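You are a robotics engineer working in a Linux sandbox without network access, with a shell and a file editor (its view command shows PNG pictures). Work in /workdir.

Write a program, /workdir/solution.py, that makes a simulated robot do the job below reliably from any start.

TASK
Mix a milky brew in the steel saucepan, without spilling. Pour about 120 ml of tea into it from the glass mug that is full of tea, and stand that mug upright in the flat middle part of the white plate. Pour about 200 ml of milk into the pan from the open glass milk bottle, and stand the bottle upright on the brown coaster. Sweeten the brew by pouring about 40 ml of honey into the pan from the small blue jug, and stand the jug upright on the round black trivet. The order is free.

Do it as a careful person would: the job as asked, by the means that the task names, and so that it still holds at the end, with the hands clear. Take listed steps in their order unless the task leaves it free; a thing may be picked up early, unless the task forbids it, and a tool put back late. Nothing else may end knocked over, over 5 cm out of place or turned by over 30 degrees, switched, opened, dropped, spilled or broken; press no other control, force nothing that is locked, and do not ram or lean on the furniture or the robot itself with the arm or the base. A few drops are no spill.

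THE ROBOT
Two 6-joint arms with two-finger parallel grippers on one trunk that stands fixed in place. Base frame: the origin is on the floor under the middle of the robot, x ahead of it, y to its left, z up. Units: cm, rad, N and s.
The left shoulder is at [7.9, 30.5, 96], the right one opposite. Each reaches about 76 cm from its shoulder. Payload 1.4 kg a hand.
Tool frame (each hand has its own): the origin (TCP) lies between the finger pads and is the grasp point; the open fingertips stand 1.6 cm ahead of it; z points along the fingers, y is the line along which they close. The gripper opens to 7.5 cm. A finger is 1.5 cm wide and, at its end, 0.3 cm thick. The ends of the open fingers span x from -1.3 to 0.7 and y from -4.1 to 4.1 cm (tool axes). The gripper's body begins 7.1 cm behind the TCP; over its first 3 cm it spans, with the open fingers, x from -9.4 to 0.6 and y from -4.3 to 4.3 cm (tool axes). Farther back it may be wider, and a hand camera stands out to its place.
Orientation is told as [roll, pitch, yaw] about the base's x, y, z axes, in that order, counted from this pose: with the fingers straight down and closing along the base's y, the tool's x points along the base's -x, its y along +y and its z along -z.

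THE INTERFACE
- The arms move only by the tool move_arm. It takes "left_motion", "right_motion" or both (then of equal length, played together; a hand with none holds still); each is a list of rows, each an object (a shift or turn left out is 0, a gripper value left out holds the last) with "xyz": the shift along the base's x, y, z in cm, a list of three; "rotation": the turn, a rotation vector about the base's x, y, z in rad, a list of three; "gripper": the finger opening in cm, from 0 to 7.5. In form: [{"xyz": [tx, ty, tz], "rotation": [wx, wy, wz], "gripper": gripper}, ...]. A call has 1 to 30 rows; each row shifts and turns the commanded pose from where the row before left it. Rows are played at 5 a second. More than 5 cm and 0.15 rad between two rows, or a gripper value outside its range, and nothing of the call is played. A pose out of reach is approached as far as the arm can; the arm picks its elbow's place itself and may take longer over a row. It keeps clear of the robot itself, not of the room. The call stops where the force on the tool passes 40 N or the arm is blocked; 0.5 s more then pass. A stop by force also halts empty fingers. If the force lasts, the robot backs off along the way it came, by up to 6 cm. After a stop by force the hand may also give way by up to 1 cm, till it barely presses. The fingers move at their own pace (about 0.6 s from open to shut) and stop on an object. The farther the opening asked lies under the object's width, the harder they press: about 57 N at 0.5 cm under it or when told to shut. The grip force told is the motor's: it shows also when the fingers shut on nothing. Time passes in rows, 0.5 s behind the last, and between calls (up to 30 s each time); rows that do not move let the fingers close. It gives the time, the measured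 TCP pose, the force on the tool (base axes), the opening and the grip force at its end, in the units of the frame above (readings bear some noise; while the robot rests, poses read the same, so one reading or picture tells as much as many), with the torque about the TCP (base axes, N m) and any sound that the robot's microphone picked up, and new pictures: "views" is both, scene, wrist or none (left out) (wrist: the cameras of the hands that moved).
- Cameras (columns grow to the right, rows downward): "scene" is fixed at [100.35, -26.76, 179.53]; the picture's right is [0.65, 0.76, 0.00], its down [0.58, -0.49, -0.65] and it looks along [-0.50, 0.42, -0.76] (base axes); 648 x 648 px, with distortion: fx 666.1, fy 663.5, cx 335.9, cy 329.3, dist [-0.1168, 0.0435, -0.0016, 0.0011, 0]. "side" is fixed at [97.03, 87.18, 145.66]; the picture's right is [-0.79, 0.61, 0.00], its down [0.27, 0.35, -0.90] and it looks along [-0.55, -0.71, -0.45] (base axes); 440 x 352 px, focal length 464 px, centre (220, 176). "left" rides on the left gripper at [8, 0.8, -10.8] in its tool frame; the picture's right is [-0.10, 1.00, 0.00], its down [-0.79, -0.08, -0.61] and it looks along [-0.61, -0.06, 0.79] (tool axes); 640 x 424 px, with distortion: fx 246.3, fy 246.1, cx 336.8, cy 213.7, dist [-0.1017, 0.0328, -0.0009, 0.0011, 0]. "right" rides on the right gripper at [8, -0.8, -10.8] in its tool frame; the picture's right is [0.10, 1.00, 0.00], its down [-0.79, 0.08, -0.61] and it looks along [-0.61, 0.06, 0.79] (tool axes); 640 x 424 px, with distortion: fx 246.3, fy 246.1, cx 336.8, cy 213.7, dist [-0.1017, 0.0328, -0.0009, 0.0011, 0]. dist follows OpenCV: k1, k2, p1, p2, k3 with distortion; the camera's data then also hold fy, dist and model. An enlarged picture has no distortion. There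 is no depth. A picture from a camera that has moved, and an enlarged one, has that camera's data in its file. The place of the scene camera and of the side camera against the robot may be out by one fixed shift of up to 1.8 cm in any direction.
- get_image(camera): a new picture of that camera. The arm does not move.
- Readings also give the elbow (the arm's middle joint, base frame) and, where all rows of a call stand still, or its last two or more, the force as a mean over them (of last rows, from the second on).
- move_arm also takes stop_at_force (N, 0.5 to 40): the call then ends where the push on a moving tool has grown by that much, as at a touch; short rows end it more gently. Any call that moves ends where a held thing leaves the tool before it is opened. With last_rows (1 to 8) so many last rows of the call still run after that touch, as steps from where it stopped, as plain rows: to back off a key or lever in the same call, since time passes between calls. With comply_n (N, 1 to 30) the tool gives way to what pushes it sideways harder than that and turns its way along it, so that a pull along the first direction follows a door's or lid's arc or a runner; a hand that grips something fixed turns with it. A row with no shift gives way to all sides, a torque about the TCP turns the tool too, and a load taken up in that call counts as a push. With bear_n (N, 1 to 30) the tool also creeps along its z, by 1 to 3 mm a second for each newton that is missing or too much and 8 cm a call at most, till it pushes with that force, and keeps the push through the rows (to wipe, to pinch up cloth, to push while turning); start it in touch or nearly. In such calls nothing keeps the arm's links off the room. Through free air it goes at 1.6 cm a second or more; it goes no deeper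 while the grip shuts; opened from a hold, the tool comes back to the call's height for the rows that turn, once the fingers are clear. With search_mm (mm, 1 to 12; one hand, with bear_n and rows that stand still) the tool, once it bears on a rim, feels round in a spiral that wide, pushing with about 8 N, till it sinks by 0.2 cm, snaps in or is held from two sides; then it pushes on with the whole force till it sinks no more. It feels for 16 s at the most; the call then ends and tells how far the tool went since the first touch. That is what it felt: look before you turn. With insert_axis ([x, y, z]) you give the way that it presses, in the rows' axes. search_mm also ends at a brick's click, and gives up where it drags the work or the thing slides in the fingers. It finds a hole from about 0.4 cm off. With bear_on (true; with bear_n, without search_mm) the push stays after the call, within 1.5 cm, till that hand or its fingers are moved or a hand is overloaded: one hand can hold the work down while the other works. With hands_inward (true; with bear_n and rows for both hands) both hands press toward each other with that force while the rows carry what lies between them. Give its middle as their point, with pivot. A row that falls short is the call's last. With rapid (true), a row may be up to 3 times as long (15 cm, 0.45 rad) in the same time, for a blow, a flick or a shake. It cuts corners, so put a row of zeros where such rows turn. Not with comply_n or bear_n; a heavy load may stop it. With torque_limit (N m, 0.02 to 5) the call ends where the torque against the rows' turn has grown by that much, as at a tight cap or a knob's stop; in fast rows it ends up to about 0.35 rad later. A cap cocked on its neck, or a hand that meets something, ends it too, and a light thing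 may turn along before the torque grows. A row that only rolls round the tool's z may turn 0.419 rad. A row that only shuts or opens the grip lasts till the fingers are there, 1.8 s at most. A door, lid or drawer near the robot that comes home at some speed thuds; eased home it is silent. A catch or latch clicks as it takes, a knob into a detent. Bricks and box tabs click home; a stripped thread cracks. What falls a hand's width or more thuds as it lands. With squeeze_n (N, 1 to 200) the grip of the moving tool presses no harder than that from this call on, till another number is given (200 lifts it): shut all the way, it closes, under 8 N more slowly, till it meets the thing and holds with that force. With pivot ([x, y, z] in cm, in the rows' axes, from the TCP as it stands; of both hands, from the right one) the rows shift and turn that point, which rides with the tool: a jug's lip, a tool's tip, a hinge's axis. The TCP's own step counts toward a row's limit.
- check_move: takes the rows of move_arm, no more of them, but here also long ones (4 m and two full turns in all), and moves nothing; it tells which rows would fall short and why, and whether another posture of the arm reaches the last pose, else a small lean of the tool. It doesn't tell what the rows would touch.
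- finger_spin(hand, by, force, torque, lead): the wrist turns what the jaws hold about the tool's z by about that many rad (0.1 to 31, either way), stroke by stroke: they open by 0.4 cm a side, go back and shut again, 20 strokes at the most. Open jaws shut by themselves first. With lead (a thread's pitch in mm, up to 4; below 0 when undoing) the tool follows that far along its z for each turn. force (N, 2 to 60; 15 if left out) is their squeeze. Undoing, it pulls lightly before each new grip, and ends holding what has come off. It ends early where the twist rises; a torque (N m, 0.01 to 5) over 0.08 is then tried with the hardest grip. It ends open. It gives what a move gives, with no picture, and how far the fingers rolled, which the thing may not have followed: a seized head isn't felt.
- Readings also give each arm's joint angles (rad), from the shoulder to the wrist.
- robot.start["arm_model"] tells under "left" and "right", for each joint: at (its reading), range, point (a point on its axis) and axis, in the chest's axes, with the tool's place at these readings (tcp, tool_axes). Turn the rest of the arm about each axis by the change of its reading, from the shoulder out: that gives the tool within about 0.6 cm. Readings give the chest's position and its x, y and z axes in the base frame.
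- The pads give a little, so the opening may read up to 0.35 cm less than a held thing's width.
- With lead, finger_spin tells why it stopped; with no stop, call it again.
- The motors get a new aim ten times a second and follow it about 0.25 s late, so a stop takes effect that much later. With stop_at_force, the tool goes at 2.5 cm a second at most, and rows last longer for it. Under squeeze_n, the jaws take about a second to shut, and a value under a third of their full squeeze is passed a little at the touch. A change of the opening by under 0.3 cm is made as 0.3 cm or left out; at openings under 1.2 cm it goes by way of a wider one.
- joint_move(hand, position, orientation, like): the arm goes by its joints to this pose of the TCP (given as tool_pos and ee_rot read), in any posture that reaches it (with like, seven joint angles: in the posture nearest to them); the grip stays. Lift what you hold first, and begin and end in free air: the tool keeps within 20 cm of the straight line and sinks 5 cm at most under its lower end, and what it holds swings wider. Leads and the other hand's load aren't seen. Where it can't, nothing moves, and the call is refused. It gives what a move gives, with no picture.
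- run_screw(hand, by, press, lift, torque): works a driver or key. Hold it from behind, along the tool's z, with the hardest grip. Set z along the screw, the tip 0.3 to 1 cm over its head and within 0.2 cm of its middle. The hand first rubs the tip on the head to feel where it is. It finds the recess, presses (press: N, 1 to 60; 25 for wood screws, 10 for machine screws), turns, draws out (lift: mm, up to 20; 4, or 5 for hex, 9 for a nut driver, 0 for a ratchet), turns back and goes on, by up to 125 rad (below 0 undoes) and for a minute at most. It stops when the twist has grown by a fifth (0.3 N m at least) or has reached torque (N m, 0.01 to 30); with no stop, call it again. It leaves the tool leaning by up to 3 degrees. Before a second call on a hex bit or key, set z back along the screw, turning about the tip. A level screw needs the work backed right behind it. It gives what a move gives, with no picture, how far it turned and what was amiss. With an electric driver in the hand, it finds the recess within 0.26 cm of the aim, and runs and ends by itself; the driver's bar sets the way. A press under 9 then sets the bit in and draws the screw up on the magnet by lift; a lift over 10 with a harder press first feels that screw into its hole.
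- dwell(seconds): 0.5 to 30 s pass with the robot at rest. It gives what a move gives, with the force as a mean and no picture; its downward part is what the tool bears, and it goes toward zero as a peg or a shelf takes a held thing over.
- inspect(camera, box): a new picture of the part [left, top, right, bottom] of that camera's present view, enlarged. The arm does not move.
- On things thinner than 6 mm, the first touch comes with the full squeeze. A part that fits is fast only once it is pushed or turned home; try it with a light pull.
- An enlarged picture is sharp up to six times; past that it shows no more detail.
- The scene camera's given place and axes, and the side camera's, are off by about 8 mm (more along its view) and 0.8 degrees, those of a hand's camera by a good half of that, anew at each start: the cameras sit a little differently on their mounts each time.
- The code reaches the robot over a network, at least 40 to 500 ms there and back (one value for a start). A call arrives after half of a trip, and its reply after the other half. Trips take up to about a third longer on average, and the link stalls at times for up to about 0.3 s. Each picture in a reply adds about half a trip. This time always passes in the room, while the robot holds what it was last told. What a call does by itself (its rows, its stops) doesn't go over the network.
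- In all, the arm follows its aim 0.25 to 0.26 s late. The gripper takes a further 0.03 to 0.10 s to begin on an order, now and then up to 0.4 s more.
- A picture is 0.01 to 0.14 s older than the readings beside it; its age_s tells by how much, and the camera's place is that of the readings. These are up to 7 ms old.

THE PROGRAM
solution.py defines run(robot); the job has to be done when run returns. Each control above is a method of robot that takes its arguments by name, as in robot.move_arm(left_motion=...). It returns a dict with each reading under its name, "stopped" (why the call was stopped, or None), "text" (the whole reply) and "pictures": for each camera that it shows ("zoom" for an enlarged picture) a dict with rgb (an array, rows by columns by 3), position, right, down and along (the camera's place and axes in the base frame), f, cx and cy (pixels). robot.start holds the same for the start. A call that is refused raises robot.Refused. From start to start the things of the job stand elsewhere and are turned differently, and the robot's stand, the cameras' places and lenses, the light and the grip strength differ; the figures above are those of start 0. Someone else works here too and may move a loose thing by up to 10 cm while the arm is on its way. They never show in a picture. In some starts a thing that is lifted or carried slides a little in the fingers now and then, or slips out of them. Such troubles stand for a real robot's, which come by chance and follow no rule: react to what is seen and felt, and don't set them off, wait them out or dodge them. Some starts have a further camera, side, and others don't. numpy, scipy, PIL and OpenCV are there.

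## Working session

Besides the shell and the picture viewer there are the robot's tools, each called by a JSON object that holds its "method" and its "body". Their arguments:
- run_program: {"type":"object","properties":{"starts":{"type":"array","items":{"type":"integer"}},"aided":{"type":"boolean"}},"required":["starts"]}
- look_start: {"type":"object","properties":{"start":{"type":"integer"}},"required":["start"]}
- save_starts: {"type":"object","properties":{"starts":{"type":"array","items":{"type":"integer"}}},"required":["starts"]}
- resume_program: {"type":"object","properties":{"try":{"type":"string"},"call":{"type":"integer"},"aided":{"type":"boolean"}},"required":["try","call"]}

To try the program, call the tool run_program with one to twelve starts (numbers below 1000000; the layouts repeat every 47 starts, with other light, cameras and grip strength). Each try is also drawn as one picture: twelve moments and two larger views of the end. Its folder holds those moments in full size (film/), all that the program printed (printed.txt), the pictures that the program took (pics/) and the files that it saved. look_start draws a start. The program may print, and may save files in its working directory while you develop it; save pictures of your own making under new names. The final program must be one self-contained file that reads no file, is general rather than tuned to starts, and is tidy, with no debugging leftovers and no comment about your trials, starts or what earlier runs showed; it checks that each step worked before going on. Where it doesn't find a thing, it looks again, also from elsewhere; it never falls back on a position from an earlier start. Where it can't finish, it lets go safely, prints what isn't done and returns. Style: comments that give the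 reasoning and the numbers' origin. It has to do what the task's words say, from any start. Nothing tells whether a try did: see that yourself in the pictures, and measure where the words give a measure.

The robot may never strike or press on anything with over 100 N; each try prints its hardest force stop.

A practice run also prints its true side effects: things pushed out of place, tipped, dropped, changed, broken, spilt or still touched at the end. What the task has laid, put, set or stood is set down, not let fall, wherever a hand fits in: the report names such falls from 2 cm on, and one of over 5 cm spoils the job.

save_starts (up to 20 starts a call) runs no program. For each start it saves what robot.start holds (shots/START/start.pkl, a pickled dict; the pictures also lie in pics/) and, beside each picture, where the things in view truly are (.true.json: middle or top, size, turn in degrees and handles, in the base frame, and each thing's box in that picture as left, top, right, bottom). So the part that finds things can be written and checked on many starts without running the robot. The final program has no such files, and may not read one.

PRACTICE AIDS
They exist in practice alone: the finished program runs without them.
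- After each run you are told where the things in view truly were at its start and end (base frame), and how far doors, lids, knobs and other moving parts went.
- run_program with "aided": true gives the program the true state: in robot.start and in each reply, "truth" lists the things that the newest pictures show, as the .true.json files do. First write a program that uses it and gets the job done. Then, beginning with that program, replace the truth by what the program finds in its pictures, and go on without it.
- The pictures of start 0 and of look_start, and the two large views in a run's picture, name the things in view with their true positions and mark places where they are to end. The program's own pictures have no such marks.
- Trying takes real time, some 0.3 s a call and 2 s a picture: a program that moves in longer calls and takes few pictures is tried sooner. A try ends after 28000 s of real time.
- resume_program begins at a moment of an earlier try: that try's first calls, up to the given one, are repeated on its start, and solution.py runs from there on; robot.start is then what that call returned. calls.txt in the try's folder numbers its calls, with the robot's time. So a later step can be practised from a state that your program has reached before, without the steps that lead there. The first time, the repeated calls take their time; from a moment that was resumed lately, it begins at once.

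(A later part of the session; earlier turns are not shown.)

{"method": "run_program", "body": {"starts": [43,44,45,46,47,48,49,50,51,52,54,55], "aided": true}}

```text
start 43: the program ran to its end; ended at 148 s after 90 calls; force stops 0; side effects: spilled 46 ml or g; milk jug is still touched; something was spilt; picture: runs/031_start43/film.png
truly, at the start (base frame, cm): glass mug middle [51.1, 10.9, 96.1], turned -135.0 degrees; steel saucepan middle [57.0, 21.0, 96.2], turned -90.0 degrees; white plate top [44.5, -15.4, 90.8], turned -72.0 degrees; glass milk bottle middle [54.4, 50.2, 99.4], turned 9.0 degrees; coaster top [40.2, 53.9, 90.6], turned -66.0 degrees; milk jug middle [39.5, 27.3, 95.0], turned 78.0 degrees; trivet top [70.0, 7.0, 91.8], turned -90.0 degrees; teaspoon middle [45.0, -35.0, 90.7], turned 0.0 degrees; coaster middle [40.2, 53.9, 90.3], turned -66.0 degrees; white plate middle [44.5, -15.4, 91.0], turned -72.0 degrees; tea cupboard drawer middle [59.2, -32.5, 77.9], slid to 0.0 (shut 0.0, open 47.5); top drawer unit drawer middle [59.1, 30.0, 77.9], slid to 0.0 (shut 0.0, open 47.5); tea strainer middle [66.5, -20.0, 92.4], turned 82.0 degrees; second drawer unit drawer middle [59.1, 30.0, 63.5], slid to 0.0 (shut 0.0, open 47.5); ginger slice middle [69.8, -44.2, 91.7], turned -90.0 degrees; ginger slice middle [68.2, -48.7, 91.7], turned -43.0 degrees
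truly, at the end (base frame, cm): glass mug middle [51.1, 10.9, 96.1], turned -135.0 degrees; steel saucepan middle [57.0, 21.0, 96.2], turned -90.0 degrees; white plate top [44.5, -15.4, 90.8], turned -72.0 degrees; glass milk bottle middle [54.4, 50.2, 99.4], turned 9.0 degrees; coaster top [40.2, 53.9, 90.6], turned -66.0 degrees; milk jug middle [45.1, 30.1, 108.5], turned 2.0 degrees; trivet top [70.0, 7.0, 91.8], turned -90.0 degrees; coaster middle [40.2, 53.9, 90.3], turned -66.0 degrees; teaspoon middle [45.0, -35.0, 90.7], turned 0.0 degrees; trivet middle [70.0, 7.0, 90.9], turned -90.0 degrees
truly, parts that move: tea cupboard drawer slides from 0 (shut) to 475 (open) mm: 0 at the start, 0 to 0 on the way, 0 at the end; top drawer unit drawer slides from 0 (shut) to 475 (open) mm: 0 at the start, 0 to 0 on the way, 0 at the end; second drawer unit drawer slides from 0 (shut) to 475 (open) mm: 0 at the start, 0 to 0 on the way, 0 at the end
jug top 88.2; CAL jug
t 148 calls 90

start 44: the program ran to its end; ended at 132 s after 99 calls; force stops 0; side effects: spilled 45 ml or g; milk jug is still touched; something was spilt; picture: runs/031_start44/film.png
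truly, at the start (base frame, cm): glass mug middle [56.1, 5.9, 96.1], turned -135.0 degrees; steel saucepan middle [62.0, 16.0, 96.2], turned -90.0 degrees; white plate top [52.1, -16.4, 90.8], turned -9.0 degrees; glass milk bottle middle [59.5, 49.5, 99.4], turned -53.0 degrees; coaster top [46.9, 48.4, 90.6], turned -76.0 degrees; milk jug middle [44.1, 24.2, 95.0], turned -71.0 degrees; trivet top [75.0, 2.0, 91.8], turned -90.0 degrees; teaspoon middle [50.0, -40.0, 90.7], turned 0.0 degrees; white plate middle [52.1, -16.4, 91.0], turned -9.0 degrees; coaster middle [46.9, 48.4, 90.3], turned -76.0 degrees; top drawer unit drawer middle [64.1, 25.0, 77.9], slid to 0.0 (shut 0.0, open 47.5); tea cupboard drawer middle [64.2, -37.5, 77.9], slid to 0.0 (shut 0.0, open 47.5); tea strainer middle [71.5, -25.0, 92.4], turned 82.0 degrees; second drawer unit drawer middle [64.1, 25.0, 63.5], slid to 0.0 (shut 0.0, open 47.5)
truly, at the end (base frame, cm): glass mug middle [56.1, 5.9, 96.1], turned -135.0 degrees; steel saucepan middle [62.0, 16.0, 96.2], turned -90.0 degrees; white plate top [52.1, -16.4, 90.8], turned -9.0 degrees; glass milk bottle middle [59.5, 49.5, 99.4], turned -53.0 degrees; coaster top [46.9, 48.4, 90.6], turned -76.0 degrees; milk jug middle [50.4, 24.2, 108.8], turned -10.0 degrees; trivet top [75.0, 2.0, 91.8], turned -90.0 degrees; coaster middle [46.9, 48.4, 90.3], turned -76.0 degrees; top drawer unit drawer middle [64.1, 25.0, 77.9], slid to 0.0 (shut 0.0, open 47.5); teaspoon middle [50.0, -40.0, 90.7], turned 0.0 degrees; trivet middle [75.0, 2.0, 90.9], turned -90.0 degrees
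truly, parts that move: top drawer unit drawer slides from 0 (shut) to 475 (open) mm: 0 at the start, 0 to 0 on the way, 0 at the end; tea cupboard drawer slides from 0 (shut) to 475 (open) mm: 0 at the start, 0 to 0 on the way, 0 at the end; second drawer unit drawer slides from 0 (shut) to 475 (open) mm: 0 at the start, 0 to 0 on the way, 0 at the end
jug top 88.0; CAL jug
t 132 calls 99

start 45: the program ran to its end; ended at 260 s after 132 calls; force stops 0; side effects: spilled 46 ml or g; milk jug is still touched; something was spilt; picture: runs/031_start45/film.png
truly, at the start (base frame, cm): glass mug middle [51.1, 5.9, 96.1], turned -135.0 degrees; steel saucepan middle [57.0, 16.0, 96.2], turned -90.0 degrees; white plate top [46.1, -20.5, 90.8], turned -160.0 degrees; glass milk bottle middle [58.2, 42.7, 99.4], turned 155.0 degrees; coaster top [38.9, 54.7, 90.6], turned 0.0 degrees; milk jug middle [39.7, 20.1, 95.0], turned -169.0 degrees; trivet top [70.0, 2.0, 91.8], turned -90.0 degrees; white plate middle [46.1, -20.5, 91.0], turned -160.0 degrees; teaspoon middle [45.0, -40.0, 90.7], turned 0.0 degrees; coaster middle [38.9, 54.7, 90.3], turned 0.0 degrees; tea cupboard drawer middle [59.2, -37.5, 77.9], slid to 0.0 (shut 0.0, open 47.5); top drawer unit drawer middle [59.1, 25.0, 77.9], slid to 0.0 (shut 0.0, open 47.5); tea strainer middle [66.5, -25.0, 92.4], turned 82.0 degrees; second drawer unit drawer middle [59.1, 25.0, 63.5], slid to 0.0 (shut 0.0, open 47.5); ginger slice middle [69.8, -49.2, 91.7], turned -90.0 degrees; ginger slice middle [68.2, -53.7, 91.7], turned -43.0 degrees
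truly, at the end (base frame, cm): glass mug middle [51.1, 5.9, 96.1], turned -135.0 degrees; steel saucepan middle [57.0, 16.0, 96.2], turned -90.0 degrees; white plate top [46.1, -20.5, 90.8], turned -160.0 degrees; glass milk bottle middle [58.2, 42.7, 99.4], turned 155.0 degrees; coaster top [38.9, 54.7, 90.6], turned 0.0 degrees; milk jug middle [45.2, 24.7, 108.7], turned -10.0 degrees; trivet top [70.0, 2.0, 91.8], turned -90.0 degrees; coaster middle [38.9, 54.7, 90.3], turned 0.0 degrees; teaspoon middle [45.0, -40.0, 90.7], turned 0.0 degrees; trivet middle [70.0, 2.0, 90.9], turned -90.0 degrees
truly, parts that move: tea cupboard drawer slides from 0 (shut) to 475 (open) mm: 0 at the start, 0 to 0 on the way, 0 at the end; top drawer unit drawer slides from 0 (shut) to 475 (open) mm: 0 at the start, 0 to 0 on the way, 0 at the end; second drawer unit drawer slides from 0 (shut) to 475 (open) mm: 0 at the start, 0 to 0 on the way, 0 at the end
jug top 83.9; CAL jug
t 260 calls 132

start 46: the program ran to its end; ended at 244 s after 140 calls; force stops 0; side effects: spilled 48 ml or g; milk jug is still touched; something was spilt; picture: runs/031_start46/film.png
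truly, at the start (base frame, cm): glass mug middle [51.1, -24.1, 96.1], turned -135.0 degrees; steel saucepan middle [57.0, -14.0, 96.2], turned -90.0 degrees; white plate top [49.9, -45.5, 90.8], turned 89.0 degrees; glass milk bottle middle [48.3, 25.0, 99.4], turned 74.0 degrees; coaster top [41.6, 12.7, 90.6], turned 160.0 degrees; milk jug middle [39.8, -10.0, 95.0], turned -102.0 degrees; trivet top [70.0, -28.0, 91.8], turned -90.0 degrees; coaster middle [41.6, 12.7, 90.3], turned 160.0 degrees; white plate middle [49.9, -45.5, 91.0], turned 89.0 degrees; cooktop plus key middle [67.8, 37.6, 95.8], slid to -0.0 (shut 0.0, open 0.2); top drawer unit drawer middle [59.1, -5.0, 77.9], slid to 0.0 (shut 0.0, open 47.5); trivet middle [70.0, -28.0, 90.9], turned -90.0 degrees; pan cupboard drawer middle [59.2, 57.5, 77.9], slid to 0.0 (shut 0.0, open 47.5); tea strainer middle [66.5, -55.0, 92.4], turned 82.0 degrees; teaspoon middle [45.0, -70.0, 90.7], turned 0.0 degrees
truly, at the end (base frame, cm): glass mug middle [51.1, -24.1, 96.1], turned -135.0 degrees; steel saucepan middle [57.0, -14.0, 96.2], turned -90.0 degrees; white plate top [49.9, -45.5, 90.8], turned 89.0 degrees; glass milk bottle middle [48.3, 25.0, 99.4], turned 74.0 degrees; coaster top [41.6, 12.7, 90.6], turned 160.0 degrees; milk jug middle [44.0, -9.0, 108.3], turned -52.0 degrees; trivet top [70.0, -28.0, 91.8], turned -90.0 degrees; coaster middle [41.6, 12.7, 90.3], turned 160.0 degrees; top drawer unit drawer middle [59.1, -5.0, 77.9], slid to 0.0 (shut 0.0, open 47.5); white plate middle [49.9, -45.5, 91.0], turned 89.0 degrees; trivet middle [70.0, -28.0, 90.9], turned -90.0 degrees; teaspoon middle [45.0, -70.0, 90.7], turned 0.0 degrees
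truly, parts that move: cooktop plus key slides from 0 (shut) to 2 (open) mm: -0 at the start, -0 to -0 on the way, -0 at the end; top drawer unit drawer slides from 0 (shut) to 475 (open) mm: 0 at the start, 0 to 0 on the way, 0 at the end; pan cupboard drawer slides from 0 (shut) to 475 (open) mm: 0 at the start, 0 to 0 on the way, 0 at the end; second drawer unit drawer slides from 0 (shut) to 475 (open) mm: 0 at the start, 0 to 0 on the way, 0 at the end
jug top 89.6; CAL jug
t 244 calls 140

start 47: the program ran to its end; ended at 138 s after 92 calls; force stops 0; side effects: spilled 39 ml or g; milk jug is still touched; something was spilt; picture: runs/031_start47/film.png
truly, at the start (base frame, cm): glass mug middle [51.1, 5.9, 96.1], turned -135.0 degrees; steel saucepan middle [57.0, 16.0, 96.2], turned -90.0 degrees; white plate top [44.9, -16.2, 90.8], turned -97.0 degrees; glass milk bottle middle [61.6, 47.4, 99.4], turned 92.0 degrees; coaster top [46.0, 52.7, 90.6], turned -179.0 degrees; milk jug middle [40.3, 22.8, 95.0], turned 63.0 degrees; trivet top [70.0, 2.0, 91.8], turned -90.0 degrees; teaspoon middle [45.0, -40.0, 90.7], turned 0.0 degrees; white plate middle [44.9, -16.2, 91.0], turned -97.0 degrees; coaster middle [46.0, 52.7, 90.3], turned -179.0 degrees; tea cupboard drawer middle [59.2, -37.5, 77.9], slid to 0.0 (shut 0.0, open 47.5); top drawer unit drawer middle [59.1, 25.0, 77.9], slid to 0.0 (shut 0.0, open 47.5); tea strainer middle [66.5, -25.0, 92.4], turned 82.0 degrees; second drawer unit drawer middle [59.1, 25.0, 63.5], slid to 0.0 (shut 0.0, open 47.5); ginger slice middle [69.8, -49.2, 91.7], turned -90.0 degrees; ginger slice middle [68.2, -53.7, 91.7], turned -43.0 degrees
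truly, at the end (base frame, cm): glass mug middle [51.1, 5.9, 96.1], turned -135.0 degrees; steel saucepan middle [57.0, 16.0, 96.2], turned -90.0 degrees; white plate top [44.9, -16.2, 90.8], turned -97.0 degrees; glass milk bottle middle [61.6, 47.4, 99.4], turned 92.0 degrees; coaster top [46.0, 52.7, 90.6], turned -179.0 degrees; milk jug middle [45.9, 25.6, 108.9], turned -3.0 degrees; trivet top [70.0, 2.0, 91.8], turned -90.0 degrees; coaster middle [46.0, 52.7, 90.3], turned -179.0 degrees; top drawer unit drawer middle [59.1, 25.0, 77.9], slid to 0.0 (shut 0.0, open 47.5); teaspoon middle [45.0, -40.0, 90.7], turned 0.0 degrees; trivet middle [70.0, 2.0, 90.9], turned -90.0 degrees
truly, parts that move: tea cupboard drawer slides from 0 (shut) to 475 (open) mm: 0 at the start, 0 to 0 on the way, 0 at the end; top drawer unit drawer slides from 0 (shut) to 475 (open) mm: 0 at the start, 0 to 0 on the way, 0 at the end; second drawer unit drawer slides from 0 (shut) to 475 (open) mm: 0 at the start, 0 to 0 on the way, 0 at the end
jug top 86.7; CAL jug
t 138 calls 92

start 48: the program ran to its end; ended at 469 s after 253 calls; force stops 0; side effects: milk jug is still touched; picture: runs/031_start48/film.png
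truly, at the start (base frame, cm): glass mug middle [51.1, -14.1, 96.1], turned -135.0 degrees; steel saucepan middle [57.0, -4.0, 96.2], turned -90.0 degrees; white plate top [46.7, -38.1, 90.8], turned -100.0 degrees; glass milk bottle middle [51.9, 38.1, 99.4], turned -1.0 degrees; coaster top [40.3, 28.5, 90.6], turned -175.0 degrees; milk jug middle [38.4, -11.1, 95.0], turned -98.0 degrees; trivet top [77.1, -11.6, 91.8], turned 87.0 degrees; coaster middle [40.3, 28.5, 90.3], turned -175.0 degrees; white plate middle [46.7, -38.1, 91.0], turned -100.0 degrees; teaspoon middle [45.0, -60.0, 90.7], turned 0.0 degrees; tea strainer middle [66.5, -45.0, 92.4], turned 82.0 degrees; top drawer unit drawer middle [59.1, 5.0, 77.9], slid to 0.0 (shut 0.0, open 47.5); tea cupboard drawer middle [59.2, -57.5, 77.9], slid to 0.0 (shut 0.0, open 47.5); cooktop plus key middle [67.8, 47.6, 95.8], slid to -0.0 (shut 0.0, open 0.2); cooktop minus key middle [67.8, 52.7, 95.8], slid to -0.0 (shut 0.0, open 0.2)
truly, at the end (base frame, cm): glass mug middle [51.1, -14.1, 96.1], turned -135.0 degrees; steel saucepan middle [57.0, -4.0, 96.2], turned -90.0 degrees; white plate top [46.7, -38.1, 90.8], turned -100.0 degrees; glass milk bottle middle [51.9, 38.1, 99.4], turned -1.0 degrees; milk jug middle [43.0, 4.0, 107.7], turned -27.0 degrees; trivet top [77.1, -11.6, 91.8], turned 87.0 degrees; coaster middle [40.3, 28.5, 90.3], turned -175.0 degrees; top drawer unit drawer middle [59.1, 5.0, 77.9], slid to 0.0 (shut 0.0, open 47.5); teaspoon middle [45.0, -60.0, 90.7], turned 0.0 degrees; white plate middle [46.7, -38.1, 91.0], turned -100.0 degrees; trivet middle [77.1, -11.6, 90.9], turned 87.0 degrees
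truly, parts that move: top drawer unit drawer slides from 0 (shut) to 475 (open) mm: 0 at the start, 0 to 0 on the way, 0 at the end; tea cupboard drawer slides from 0 (shut) to 475 (open) mm: 0 at the start, 0 to 0 on the way, 0 at the end; cooktop plus key slides from 0 (shut) to 2 (open) mm: -0 at the start, -0 to -0 on the way, -0 at the end; cooktop minus key slides from 0 (shut) to 2 (open) mm: -0 at the start, -0 to -0 on the way, -0 at the end; second drawer unit drawer slides from 0 (shut) to 475 (open) mm: 0 at the start, 0 to 0 on the way, 0 at the end
Trouble: the left hand stays 3.0 cm short of its aim
Trouble: the left hand stays 2.1 cm short of its aim
jug top 88.5; CAL jug
t 469 calls 253

start 49: the program ran to its end; ended at 220 s after 127 calls; force stops 0; side effects: spilled 44 ml or g; milk jug is still touched; something was spilt; picture: runs/031_start49/film.png
truly, at the start (base frame, cm): glass mug middle [51.1, -4.1, 96.1], turned -135.0 degrees; steel saucepan middle [57.0, 6.0, 96.2], turned -90.0 degrees; white plate top [49.0, -21.0, 90.8], turned -90.0 degrees; glass milk bottle middle [65.6, 30.7, 99.4], turned 99.0 degrees; coaster top [42.4, 31.5, 90.6], turned 96.0 degrees; milk jug middle [40.2, 17.4, 95.0], turned 78.0 degrees; trivet top [70.0, -8.0, 91.8], turned -90.0 degrees; coaster middle [42.4, 31.5, 90.3], turned 96.0 degrees; white plate middle [49.0, -21.0, 91.0], turned -90.0 degrees; teaspoon middle [45.0, -50.0, 90.7], turned 0.0 degrees; top drawer unit drawer middle [59.1, 15.0, 77.9], slid to 0.0 (shut 0.0, open 47.5); tea cupboard drawer middle [59.2, -47.5, 77.9], slid to 0.0 (shut 0.0, open 47.5); tea strainer middle [66.5, -35.0, 92.4], turned 82.0 degrees; second drawer unit drawer middle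 [59.1, 15.0, 63.5], slid to 0.0 (shut 0.0, open 47.5); trivet middle [70.0, -8.0, 90.9], turned -90.0 degrees
truly, at the end (base frame, cm): glass mug middle [51.1, -4.1, 96.1], turned -135.0 degrees; steel saucepan middle [57.0, 6.0, 96.2], turned -90.0 degrees; white plate top [49.0, -21.0, 90.8], turned -90.0 degrees; glass milk bottle middle [65.6, 30.7, 99.4], turned 99.0 degrees; coaster top [42.4, 31.5, 90.6], turned 96.0 degrees; milk jug middle [45.0, 13.2, 108.5], turned -22.0 degrees; trivet top [70.0, -8.0, 91.8], turned -90.0 degrees; coaster middle [42.4, 31.5, 90.3], turned 96.0 degrees; teaspoon middle [45.0, -50.0, 90.7], turned 0.0 degrees; trivet middle [70.0, -8.0, 90.9], turned -90.0 degrees; white plate middle [49.0, -21.0, 91.0], turned -90.0 degrees
truly, parts that move: top drawer unit drawer slides from 0 (shut) to 475 (open) mm: 0 at the start, 0 to 0 on the way, 0 at the end; tea cupboard drawer slides from 0 (shut) to 475 (open) mm: 0 at the start, 0 to 0 on the way, 0 at the end; second drawer unit drawer slides from 0 (shut) to 475 (open) mm: 0 at the start, 0 to 0 on the way, 0 at the end
jug top 88.8; CAL jug
t 220 calls 127

start 50: the program ran to its end; ended at 148 s after 87 calls; force stops 0; side effects: spilled 51 ml or g; milk jug is still touched; something was spilt; picture: runs/031_start50/film.png
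truly, at the start (base frame, cm): glass mug middle [46.1, 5.9, 96.1], turned -135.0 degrees; steel saucepan middle [52.0, 16.0, 96.2], turned -90.0 degrees; white plate top [39.9, -21.6, 90.8], turned -16.0 degrees; glass milk bottle middle [62.6, 45.0, 99.4], turned -9.0 degrees; coaster top [38.6, 57.4, 90.6], turned -25.0 degrees; milk jug middle [34.5, 26.7, 95.0], turned 73.0 degrees; trivet top [65.0, 2.0, 91.8], turned -90.0 degrees; teaspoon middle [40.0, -40.0, 90.7], turned 0.0 degrees; coaster middle [38.6, 57.4, 90.3], turned -25.0 degrees; white plate middle [39.9, -21.6, 91.0], turned -16.0 degrees; top drawer unit drawer middle [54.1, 25.0, 77.9], slid to 0.0 (shut 0.0, open 47.5); tea cupboard drawer middle [54.2, -37.5, 77.9], slid to 0.0 (shut 0.0, open 47.5)
truly, at the end (base frame, cm): glass mug middle [46.1, 5.9, 96.1], turned -135.0 degrees; steel saucepan middle [52.0, 16.0, 96.2], turned -90.0 degrees; white plate top [39.9, -21.6, 90.8], turned -16.0 degrees; glass milk bottle middle [62.6, 45.0, 99.4], turned -9.0 degrees; coaster top [38.6, 57.4, 90.6], turned -25.0 degrees; milk jug middle [40.0, 24.5, 108.0], turned -9.0 degrees; trivet top [65.0, 2.0, 91.8], turned -90.0 degrees; teaspoon middle [40.0, -40.0, 90.7], turned 0.0 degrees; coaster middle [38.6, 57.4, 90.3], turned -25.0 degrees; white plate middle [39.9, -21.6, 91.0], turned -16.0 degrees; trivet middle [65.0, 2.0, 90.9], turned -90.0 degrees
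truly, parts that move: top drawer unit drawer slides from 0 (shut) to 475 (open) mm: 0 at the start, 0 to 0 on the way, 0 at the end; tea cupboard drawer slides from 0 (shut) to 475 (open) mm: 0 at the start, 0 to 0 on the way, 0 at the end; second drawer unit drawer slides from 0 (shut) to 475 (open) mm: 0 at the start, 0 to 0 on the way, 0 at the end
jug top 87.9; CAL jug
t 148 calls 87

start 51: the program ran to its end; ended at 517 s after 337 calls; force stops 0; side effects: spilled 56 ml or g; milk jug is still touched; something was spilt; picture: runs/031_start51/film.png
truly, at the start (base frame, cm): glass mug middle [56.1, 10.9, 96.1], turned -135.0 degrees; steel saucepan middle [62.0, 21.0, 96.2], turned -90.0 degrees; white plate top [54.0, -12.3, 90.8], turned -3.0 degrees; glass milk bottle middle [60.0, 58.2, 99.4], turned 71.0 degrees; coaster top [45.4, 49.4, 90.6], turned -102.0 degrees; milk jug middle [44.3, 31.1, 95.0], turned 115.0 degrees; trivet top [75.0, 7.0, 91.8], turned -90.0 degrees; teaspoon middle [50.0, -35.0, 90.7], turned 0.0 degrees; coaster middle [45.4, 49.4, 90.3], turned -102.0 degrees; white plate middle [54.0, -12.3, 91.0], turned -3.0 degrees; tea cupboard drawer middle [64.2, -32.5, 77.9], slid to 0.0 (shut 0.0, open 47.5); top drawer unit drawer middle [64.1, 30.0, 77.9], slid to 0.0 (shut 0.0, open 47.5); second drawer unit drawer middle [64.1, 30.0, 63.5], slid to 0.0 (shut 0.0, open 47.5); tea strainer middle [71.5, -20.0, 92.4], turned 82.0 degrees
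truly, at the end (base frame, cm): glass mug middle [53.2, -11.8, 96.9], turned 147.0 degrees; steel saucepan middle [62.1, 21.0, 96.2], turned -90.0 degrees; white plate top [54.0, -12.3, 90.8], turned -3.0 degrees; glass milk bottle middle [60.0, 58.2, 99.4], turned 71.0 degrees; coaster top [45.4, 49.4, 90.6], turned -102.0 degrees; milk jug middle [50.2, 30.0, 108.3], turned 3.0 degrees; trivet top [75.0, 7.0, 91.8], turned -90.0 degrees; coaster middle [45.4, 49.4, 90.3], turned -102.0 degrees; trivet middle [75.0, 7.0, 90.9], turned -90.0 degrees; teaspoon middle [50.0, -35.0, 90.7], turned 0.0 degrees
truly, parts that move: tea cupboard drawer slides from 0 (shut) to 475 (open) mm: 0 at the start, 0 to 0 on the way, 0 at the end; top drawer unit drawer slides from 0 (shut) to 475 (open) mm: 0 at the start, 0 to 0 on the way, 0 at the end; second drawer unit drawer slides from 0 (shut) to 475 (open) mm: 0 at the start, 0 to 0 on the way, 0 at the end
mug 209 -> 117 bias 2.9; Trouble: stopped in row 4 (right hand): the arm was blocked; the commanded pose is now the measured
Trouble: stopped in row 6 (right hand): the arm was blocked; the commanded pose is now the measured
Trouble: stopped in row 6 (right hand): the arm was blocked; the commanded pose is now the measured
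Trouble: stopped in row 7 (right hand): the arm was blocked; the commanded pose is now the measured
jug top 88.6; CAL jug
t 517 calls 337

start 52: the program ran to its end; ended at 347 s after 300 calls; force stops 0; side effects: plate was pushed out of place; tea glass is still touched; picture: runs/031_start52/film.png
truly, at the start (base frame, cm): glass mug middle [51.1, -4.1, 96.1], turned -135.0 degrees; steel saucepan middle [57.0, 6.0, 96.2], turned -90.0 degrees; white plate top [45.4, -28.2, 90.8], turned -142.0 degrees; glass milk bottle middle [47.3, 45.2, 99.4], turned -62.0 degrees; coaster top [40.3, 23.1, 90.6], turned -100.0 degrees; milk jug middle [41.4, 5.3, 95.0], turned -110.0 degrees; trivet top [70.0, -8.0, 91.8], turned -90.0 degrees; coaster middle [40.3, 23.1, 90.3], turned -100.0 degrees; white plate middle [45.4, -28.2, 91.0], turned -142.0 degrees; teaspoon middle [45.0, -50.0, 90.7], turned 0.0 degrees; tea cupboard drawer middle [59.2, -47.5, 77.9], slid to 0.0 (shut 0.0, open 47.5); top drawer unit drawer middle [59.1, 15.0, 77.9], slid to 0.0 (shut 0.0, open 47.5); tea strainer middle [66.5, -35.0, 92.4], turned 82.0 degrees; second drawer unit drawer middle [59.1, 15.0, 63.5], slid to 0.0 (shut 0.0, open 47.5)
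truly, at the end (base frame, cm): glass mug middle [44.2, -10.5, 97.7], turned -150.0 degrees; steel saucepan middle [57.4, 5.9, 96.2], turned -88.0 degrees; white plate top [48.2, -15.5, 90.8], turned -90.0 degrees; glass milk bottle middle [47.3, 45.2, 99.4], turned -62.0 degrees; milk jug middle [41.4, 5.3, 95.0], turned -110.0 degrees; trivet top [70.0, -8.0, 91.8], turned -90.0 degrees; white plate middle [48.2, -15.5, 91.0], turned -90.0 degrees; trivet middle [70.0, -8.0, 90.9], turned -90.0 degrees; tea strainer middle [66.5, -35.0, 92.4], turned 82.0 degrees; top drawer unit drawer middle [59.1, 15.0, 77.9], slid to 0.0 (shut 0.0, open 47.5); teaspoon middle [45.0, -50.0, 90.7], turned 0.0 degrees; gold jar lid middle [82.0, -19.5, 99.2], turned -102.0 degrees; honey jar middle [82.0, -19.5, 94.8], turned -102.0 degrees; glass mug middle [79.8, -35.0, 96.1], turned -125.0 degrees
truly, parts that move: tea cupboard drawer slides from 0 (shut) to 475 (open) mm: 0 at the start, 0 to 0 on the way, 0 at the end; top drawer unit drawer slides from 0 (shut) to 475 (open) mm: 0 at the start, 0 to 0 on the way, 0 at the end; second drawer unit drawer slides from 0 (shut) to 475 (open) mm: 0 at the start, 0 to 0 on the way, 0 at the end; cooktop plus key slides from 0 (shut) to 2 (open) mm: -0 at the start, -0 to -0 on the way, -0 at the end
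mug 204 -> 126 bias -7.9; Trouble: the left hand stays 3.1 cm short of its aim
Trouble: the left hand stays 3.8 cm short of its aim
Trouble: the left hand stays 4.1 cm short of its aim
Trouble: not where it was: plate, coaster
Trouble: not where it was: coaster
Trouble: not where it was: coaster
Trouble: not where it was: coaster
ling of the above exception, another exception occurred:

Traceback (most recent call last):
  File "solution.py", line 2163, in work
    say("Trouble:", trouble)  # DEV
    ~~~^^^^^^^^^^^^^^^^^^^^^
  File "solution.py", line 2192, in say
    if TR[0]>=7 and a[0]=='Trouble:': raise RuntimeError('dev stop')
                                      ^^^^^^^^^^^^^^^^^^^^^^^^^^^^^^
RuntimeError: dev stop

start 54: the program ran to its end; ended at 391 s after 235 calls; force stops 0; side effects: milk jug is still touched; picture: runs/031_start54/film.png
truly, at the start (base frame, cm): glass mug middle [51.1, -4.1, 96.1], turned -135.0 degrees; steel saucepan middle [57.0, 6.0, 96.2], turned -90.0 degrees; white plate top [46.7, -27.4, 90.8], turned 69.0 degrees; glass milk bottle middle [50.8, 46.6, 99.4], turned 129.0 degrees; coaster top [50.2, 33.4, 90.6], turned -13.0 degrees; milk jug middle [41.6, 12.8, 95.0], turned 80.0 degrees; trivet top [70.0, -8.0, 91.8], turned -90.0 degrees; white plate middle [46.7, -27.4, 91.0], turned 69.0 degrees; coaster middle [50.2, 33.4, 90.3], turned -13.0 degrees; teaspoon middle [45.0, -50.0, 90.7], turned 0.0 degrees; top drawer unit drawer middle [59.1, 15.0, 77.9], slid to 0.0 (shut 0.0, open 47.5); tea cupboard drawer middle [59.2, -47.5, 77.9], slid to 0.0 (shut 0.0, open 47.5); tea strainer middle [66.5, -35.0, 92.4], turned 82.0 degrees; second drawer unit drawer middle [59.1, 15.0, 63.5],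 slid to 0.0 (shut 0.0, open 47.5)
truly, at the end (base frame, cm): glass mug middle [45.6, -27.7, 96.9], turned -158.0 degrees; steel saucepan middle [57.2, 5.9, 96.2], turned -89.0 degrees; white plate top [46.7, -27.4, 90.8], turned 69.0 degrees; glass milk bottle middle [50.8, 46.6, 99.4], turned 129.0 degrees; coaster top [50.2, 33.4, 90.6], turned -13.0 degrees; milk jug middle [53.8, -19.1, 109.1], turned 10.0 degrees; trivet top [70.0, -8.0, 91.8], turned -90.0 degrees; white plate middle [46.7, -27.4, 91.0], turned 69.0 degrees; tea strainer middle [66.5, -35.0, 92.4], turned 82.0 degrees; trivet middle [70.0, -8.0, 90.9], turned -90.0 degrees; gold jar lid middle [82.0, -19.5, 99.2], turned -102.0 degrees; honey jar middle [82.0, -19.5, 94.8], turned -102.0 degrees; glass mug middle [79.8, -35.0, 96.1], turned -125.0 degrees; teaspoon middle [45.0, -50.0, 90.7], turned 0.0 degrees; coaster middle [50.2, 33.4, 90.3], turned -13.0 degrees
truly, parts that move: top drawer unit drawer slides from 0 (shut) to 475 (open) mm: 0 at the start, 0 to 0 on the way, 0 at the end; tea cupboard drawer slides from 0 (shut) to 475 (open) mm: 0 at the start, 0 to 0 on the way, 0 at the end; second drawer unit drawer slides from 0 (shut) to 475 (open) mm: 0 at the start, 0 to 0 on the way, 0 at the end
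mug 203 -> 112 bias 3.1; jug top 83.8; CAL jug
t 391 calls 235

start 55: the program ran to its end; ended at 263 s after 185 calls; force stops 0; side effects: spilled 51 ml or g; milk jug is still touched; something was spilt; picture: runs/031_start55/film.png
truly, at the start (base frame, cm): glass mug middle [51.1, -24.1, 96.1], turned -135.0 degrees; steel saucepan middle [57.0, -14.0, 96.2], turned -90.0 degrees; white plate top [49.0, -41.0, 90.8], turned -90.0 degrees; glass milk bottle middle [40.3, 14.3, 99.4], turned 174.0 degrees; coaster top [46.1, 27.3, 90.6], turned -68.0 degrees; milk jug middle [38.9, -9.5, 95.0], turned 70.0 degrees; trivet top [70.0, -28.0, 91.8], turned -90.0 degrees; coaster middle [46.1, 27.3, 90.3], turned -68.0 degrees; white plate middle [49.0, -41.0, 91.0], turned -90.0 degrees; cooktop plus key middle [67.8, 37.6, 95.8], slid to -0.0 (shut 0.0, open 0.2); top drawer unit drawer middle [59.1, -5.0, 77.9], slid to 0.0 (shut 0.0, open 47.5); trivet middle [70.0, -28.0, 90.9], turned -90.0 degrees; cooktop minus key middle [67.8, 42.7, 95.8], slid to -0.0 (shut 0.0, open 0.2); pan cupboard drawer middle [59.2, 57.5, 77.9], slid to 0.0 (shut 0.0, open 47.5); tea strainer middle [66.5, -55.0, 92.4], turned 82.0 degrees; teaspoon middle [45.0, -70.0, 90.7], turned 0.0 degrees
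truly, at the end (base frame, cm): glass mug middle [48.1, -41.4, 96.9], turned -166.0 degrees; steel saucepan middle [57.0, -14.0, 96.2], turned -90.0 degrees; white plate top [49.0, -41.0, 90.8], turned -90.0 degrees; glass milk bottle middle [40.3, 14.3, 99.4], turned 174.0 degrees; coaster top [46.1, 27.3, 90.6], turned -68.0 degrees; milk jug middle [45.4, -1.5, 108.5], turned 41.0 degrees; trivet top [70.0, -28.0, 91.8], turned -90.0 degrees; top drawer unit drawer middle [59.1, -5.0, 77.9], slid to 0.0 (shut 0.0, open 47.5); coaster middle [46.1, 27.3, 90.3], turned -68.0 degrees; trivet middle [70.0, -28.0, 90.9], turned -90.0 degrees; white plate middle [49.0, -41.0, 91.0], turned -90.0 degrees
truly, parts that move: cooktop plus key slides from 0 (shut) to 2 (open) mm: -0 at the start, -0 to -0 on the way, -0 at the end; top drawer unit drawer slides from 0 (shut) to 475 (open) mm: 0 at the start, 0 to 0 on the way, 0 at the end; cooktop minus key slides from 0 (shut) to 2 (open) mm: -0 at the start, -0 to -0 on the way, -0 at the end; pan cupboard drawer slides from 0 (shut) to 475 (open) mm: 0 at the start, 0 to 0 on the way, 0 at the end; second drawer unit drawer slides from 0 (shut) to 475 (open) mm: 0 at the start, 0 to 0 on the way, 0 at the end; tea cupboard drawer slides from 0 (shut) to 475 (open) mm: 0 at the start, 0 to 0 on the way, 0 at the end
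mug 203 -> 112 bias 2.4; jug top 87.0; CAL jug
t 263 calls 185
```

```bash
cd /workdir/runs; cat /tmp/o_a.txt /tmp/o_b.txt | sort -n | cut -c1-190; grep -v "^   #" 031_start52/out.txt | cut -c1-160 | sed -n '10,140p'
```

```text
0 jLp> 1.9 | jR 1.9 | mLp 1.6 | bLp 1.5  17s
1 jL> 1.3 | jLp> 1.3 | jR 1.3 | mRp 1.8 | bLp 1.5  20s
2 jR> 2.0 | jLp> 2.0 | jR 2.0 | mLp 1.6 0(0.7, 1.4, 2.8) | bLp 1.5  26s
3 jLp> 1.9 | jR 2.1 | mLp 1.6 | bLp 1.7  18s
4 jL> -0.1 | jLp> -0.1 | jL -0.1 1(5.3, 0.1, 1.9) | mLp 1.6 | bLp 1.3  26s
5 jR> 2.0 | jLp> 2.0 | jR 2.0 | mLp 1.6 0(0.7, 1.4, 2.8) | bLp 1.5  26s
6 jR> 1.9 | jLp> 1.9 | jR 1.9 | mLp 1.6 | bLp 1.5  29s
7 jR> 2.0 | jLp> 2.0 | jR 2.0 | mLp 1.5 0(0.7, 1.4, 2.8) | bLp 1.5  27s
8 jRp> 2.0 | jR 2.1 | mRp 1.7 | bRp> 1.5 | bL 2.2  30s
9 jR> 1.4 | jLp> 1.4 | jR 1.4 | mLp 1.6 | bLp 1.5  45s
10 jR> 2.0 | jLp> 2.0 | jR 2.0 | mLp> 1.6 0(0.7, 1.4, 2.8) | mR 2.2 | bLp 1.5  175s
11 jLp> -0.1 | jR -0.1 | mLp 1.6 | bLp 1.5  90s
12 jLp> 0.0 | jR 0.0 | mLp 1.6 | bLp 1.4  53s
13 jR> 1.9 | jLp> 1.9 | jR 1.9 | mLp 1.6 | bLp 1.3  128s
14 jLp> 1.0 | jR 1.0 | mLp> 1.6 | mR 2.1 | bLp 1.3  30s
15 jR> 1.9 | jLp> 1.9 | jR 1.9 | mLp 1.6 | bLp 1.5  37s
16 jR> 2.1 | jLp> 2.1 | jR 2.1 | mLp 1.6 | bLp 1.5  59s
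17 jL> 2.0 | jRp> 2.0 | jR 2.1 | mRp 1.7 | bLp 1.0  60s
18 jR> 1.0 | jLp> 1.0 | jR 1.0 | mLp 1.6 | bLp 1.3  40s
19 jR> 1.9 | jLp> 1.9 | jR 1.9 | mLp 1.6 | bLp 1.5  36s
20 jR> 2.0 | jLp> 2.0 | jR 2.0 | mLp 1.6 0(0.7, 1.4, 2.8) | bLp 1.5  33s
21 jLp> 1.9 | jR 1.9 | mLp 1.6 | bLp 1.4  21s
22 jR> 1.9 | jLp> 1.9 | jR 1.9 | mLp 1.6 | bLp 1.5  30s
23 jL> 2.0 | jLp> 2.0 | jR 2.0 | mRp 1.8 | bLp 1.5  29s
24 jR> 2.1 | jLp> 2.1 | jR 2.1 | mLp 1.6 | bLp 1.5  29s
25 jL> 2.0 | jRp> 2.0 | jR 2.1 | mRp 1.7 | bLp 1.0  27s
26 jLp> 1.9 | jR 1.9 | mLp 1.6 | bLp 1.5  20s
27 jR> 1.9 | jLp> 1.9 | jR 1.9 | mLp 1.6 | bLp 1.5  30s
28 jRp> 2.1 | jR 2.1 | mRp 1.7 | bRp 1.6  16s
29 jR> 2.0 | jLp> 2.0 | jR 2.0 | mLp> 1.6 0(0.7, 1.4, 2.8) | mR 2.2 | bLp 1.5  31s
30 jR> 1.4 | jLp> 1.4 | jR 1.4 | mLp 1.6 | bLp 1.5  26s
31 jR> 1.4 | jLp> 1.4 | jR 1.4 | mLp 1.6 | bLp 1.5  24s
32 jR> 2.0 | jLp> 2.0 | jR 2.0 | mLp> 1.6 0(0.7, 1.4, 2.8) | mR 2.2 | bLp 1.5  28s
33 jR> 1.4 | jLp> 1.4 | jR 1.4 | mLp 1.6 | bLp 1.5  24s
34 jLp> 1.5 | jR 1.9 | mLp 1.6 | bLp 1.5  23s
35 jR> -0.2 | jLp> -0.2 | jL -0.1 1(5.3, 0.1, 1.9) | mLp 1.6 | bLp 1.5  33s
36 jLp> 2.0 | jR 2.1 | mLp> 1.6 0(0.7, 1.4, 2.8) | mR 2.2 | bLp 1.5  26s
37 jLp> 2.0 | jR 2.0 | mLp 1.2 0(0.7, 1.4, 2.8) | bLp 1.5  21s
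38 jR> 2.0 | jLp> 2.0 | jR 2.1 | mLp> 1.6 0(0.7, 1.4, 2.8) | mR 2.2 | bLp 1.5  27s
39 jL> 2.1 | jRp> 2.1 | jR 2.2 | mRp 1.7 | bRp 1.3  22s
40 jR> 1.9 | jLp> 1.9 | jR 1.9 | mLp 1.6 | bLp 1.5  27s
41 jR> 0.6 | jLp> 0.6 | jL 0.6 | mLp 1.6 | bLp 1.5  28s
42 jLp> 2.0 | jR 2.0 | mRp 1.8 | bLp 1.4  15s
43 jLp> 1.4 | jR 1.4 | mLp 1.6 | bLp 1.5  18s
44 jLp> 0.6 | jR 0.6 | mLp 1.6 | bLp 1.4  23s
45 jR> 1.9 | jLp> 1.9 | jR 1.9 | mLp 1.6 | bLp 1.3  29s
46 jL> 2.0 | jRp> 2.0 | jR 2.1 | mRp 1.7 | bL> 1.5 | bRp 1.4  24s
plumb [-0.63  0.21  0.  ]
aim [-0.79  0.51  0.77] [ 0.04 -0.07] 4.440379086606327 0.69
home [-0.09 -0.16 -0.06] [ 0.31 -0.07] 0.68
home [ 0.06 -0.09  0.12] [ 0.22 -0.09] 0.67
home [ 0.11  0.28 -0.2 ] [0.12 0.  ] 0.61
shut mug 6.82
shut again mug 6.65
hold mug -0.12 [0.73 0.65] 6.65
hold mug -0.15 [0.66 0.49] 6.65
hold mug -0.15 [0.66 0.49] 6.65
put mug [ 41.99 -11.1   90.  ] 2.08
travel (-0.4, 2.9, 16.9) 1
hold mug -0.12 [0.67 0.57] 6.65
plumb held [-1.2  -0.69  0.  ]
load side [ 0.37  0.24 -0.34] [-0.59  2.7 ] [-0.19  1.4 ] 0.98
load shift [ 0.46 -0.3  -0.1 ]
down [-0.14  0.02 -0.18] [-0.26 -0.09] 0.5
travel (-0.3, 2.8, 5.0) 1
confirm mug scene [0.06 0.28 0.  ] -1.6232319320044044 0.8
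errand mug 1.6 left 6.0 True None
travel (0.3, 2.1, 5.0) 2
plumb [ 3.39 -3.62  0.  ]
aim [-0.55 -0.34 -0.78] [0.   0.07] 1.019469221010638 0.77
home [-0.08 -0.13  0.18] [0.24 0.07] 0.7
home [ 0.02 -0.06  0.03] [-0.13  0.01] 0.7
home [0.07 0.05 0.13] [-0.48 -0.16] 0.7
shut mug 6.9
hold mug 0.03 [0.71 0.64] 6.9
hold mug 0.03 [0.64 0.51] 6.9
hold mug 0.03 [0.64 0.51] 6.9
pour mug 2.02
travel (-0.5, 3.0, 1.9) 3
doubt coaster scene 0.29 [0.46 0.43 0.  ] 0.46
  found (array([0., 0., 0.]), 0) 0.14
hold mug 0.36 [0.21 0.17] 7.42
plumb held [-0.84  6.96  0.  ]
load scene [-1.24 -1.45 -1.67] [9.64 2.88] [6.87 0.66] 0.61
load side [ 0.43 -0.37 -1.03] [8.48 2.29] [6.87 0.66] 0.32
load shift [-2.65 -1.78 -0.38]
hold mug 0.36 [-0.04  0.09] 7.42
gauge mug 205 204 [0.25 0.1 ]
top mug 60.7 read 59.1
hold mug 0.36 [0.06 0.09] 7.42
gauge mug 138 78 [0.69 0.27]
mug 204 -> 126 bias -7.9
hold mug 0.36 [0.05 0.1 ] 7.42
put mug [ 45.37 -28.27  90.8 ] 1.87
travel (0.0, 2.4, 1.4) 3
doubt jug side 0.4 [-0.17 -0.5  -0.  ] 0.6
  found (array([0., 0., 0.]), 0) 0.32
doubt coaster scene 0.23 [-0.99  0.43  0.  ] 0.46
  found (array([0., 0., 0.]), 0) 0.15
hold mug 0.36 [ 0.08 -0.  ] 7.42
plumb held [ 0.85 -1.3   0.  ]
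load side [ 2.91 -0.53 -1.32] [-3.19  0.41] [-1.87 -0.17] 0.31
load shift [0. 0. 0.]
Trouble: the left hand stays 3.1 cm short of its aim
hold mug -0.48 [0.16 0.1 ] 7.4
put mug [ 45.37 -28.27  90.8 ] 2.19
travel (0.0, 2.4, 1.6) 1
doubt coaster scene -0.02 [-0.02 -0.05 -0.  ] 0.52
  found (array([0., 0., 0.]), 0) 0.13
hold mug -0.48 [0.15 0.04] 7.39
plumb held [-0.01  0.03  0.  ]
load side [ 2.82  0.15 -2.15] [-6.42  2.93] [-2.3   2.61] 0.37
load shift [0. 0. 0.]
Trouble: the left hand stays 3.8 cm short of its aim
hold mug -0.48 [0.13 0.07] 7.36
put mug [ 45.37 -28.27  90.8 ] 2.19
travel (0.0, 2.4, 1.7) 1
doubt coaster scene -0.0 [ 0.  -0.1 -0. ] 0.52
  found (array([0., 0., 0.]), 0) 0.14
hold mug -0.78 [0.15 0.06] 7.34
plumb held [-0.43 -0.04  0.  ]
load side [1.03 0.43 1.29] [-7.46  0.58] [-2.12  3.  ] 0.28
load shift [0. 0. 0.]
Trouble: the left hand stays 4.1 cm short of its aim
hold mug -0.78 [0.13 0.06] 7.33
put mug [ 41.91 -10.8   90.  ] 0.81
travel (0.0, 2.5, 1.9) 1
doubt plate side 0.12 [0.4  0.42 0.  ] 1.0
  found (array([ 2.99, 12.3 ,  0.  ]), 0) 0.17
doubt jug scene 0.32 [0.15 0.01 0.  ] 0.51
  found (array([0., 0., 0.]), 0) 0.33
doubt coaster scene 0.06 [-0.09 -0.   -0.  ] 0.8
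  found None 0.11
Trouble: not where it was: plate, coaster
hold mug -0.42 [0.18 0.16] 7.33
put mug [ 41.91 -10.8   90.  ] 0.1
travel (0.0, 1.7, 6.9) 1
doubt jug scene 0.3 [0.17 0.02 0.  ] 0.51
  found (array([0., 0., 0.]), 0) 0.33
doubt coaster scene 0.35 [-0.01 -0.63 -0.  ] 1.0
  found None 0.35
Trouble: not where it was: coaster
hold mug -0.54 [0.18 0.15] 7.33
put mug [ 41.91 -10.8   90.  ] 0.1
travel (0.0, 2.1, 6.9) 1
doubt jug scene 0.31 [0.16 0.03 0.  ] 0.5
  found (array([0., 0., 0.]), 0) 0.34
doubt coaster scene 0.35 [-0.12 -0.75  0.  ] 1.0
  found None 0.37
Trouble: not where it was: coaster
hold mug -0.54 [0.16 0.16] 7.32
put mug [ 41.91 -10.8   90.  ] 0.1
travel (0.0, 2.1, 7.0) 1
doubt jug scene 0.32 [0.2  0.07 0.  ] 0.5
  found (array([0., 0., 0.]), 0) 0.33
doubt coaster scene 0.36 [ 0.   -0.77  0.  ] 1.0
  found None 0.34
Trouble: not where it was: coaster
Traceback (most recent call last):
  File "solution.py", line 2159, in work
    if not self.run_errand():
           ~~~~~~~~~~~~~~~^^
  File "solution.py", line 2142, in run_errand
    self.put(arm)
    ~~~~~~~~^^^^^
  File "solution.py", line 2035, in put
    self.travel(arm, slides(grasp.mover().tool_for(stand.pose), stand.lift).at(0))
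    ~~~~~~~~~~~^^^^^^^^^^^^^^^^^^^^^^^^^^^^^^^^^^^^^^^^^^^^^^^^^^^^^^^^^^^^^^^^^^^
  File "solution.py", line 1739, in travel
    raise Trouble(f"not where it was: {', '.join(moved)}")
<run_path>.Trouble: not where it was: coaster

During handling of the above exception, another exception occurred:

Traceback (most recent call last):
  File "solution.py", line 2217, in run
    try: (globals().get('main') or _run)(Spy(robot))
         ~~~~~~~~~~~~~~~~~~~~~~~~~~~~~~~^^^^^^^^^^^^
```

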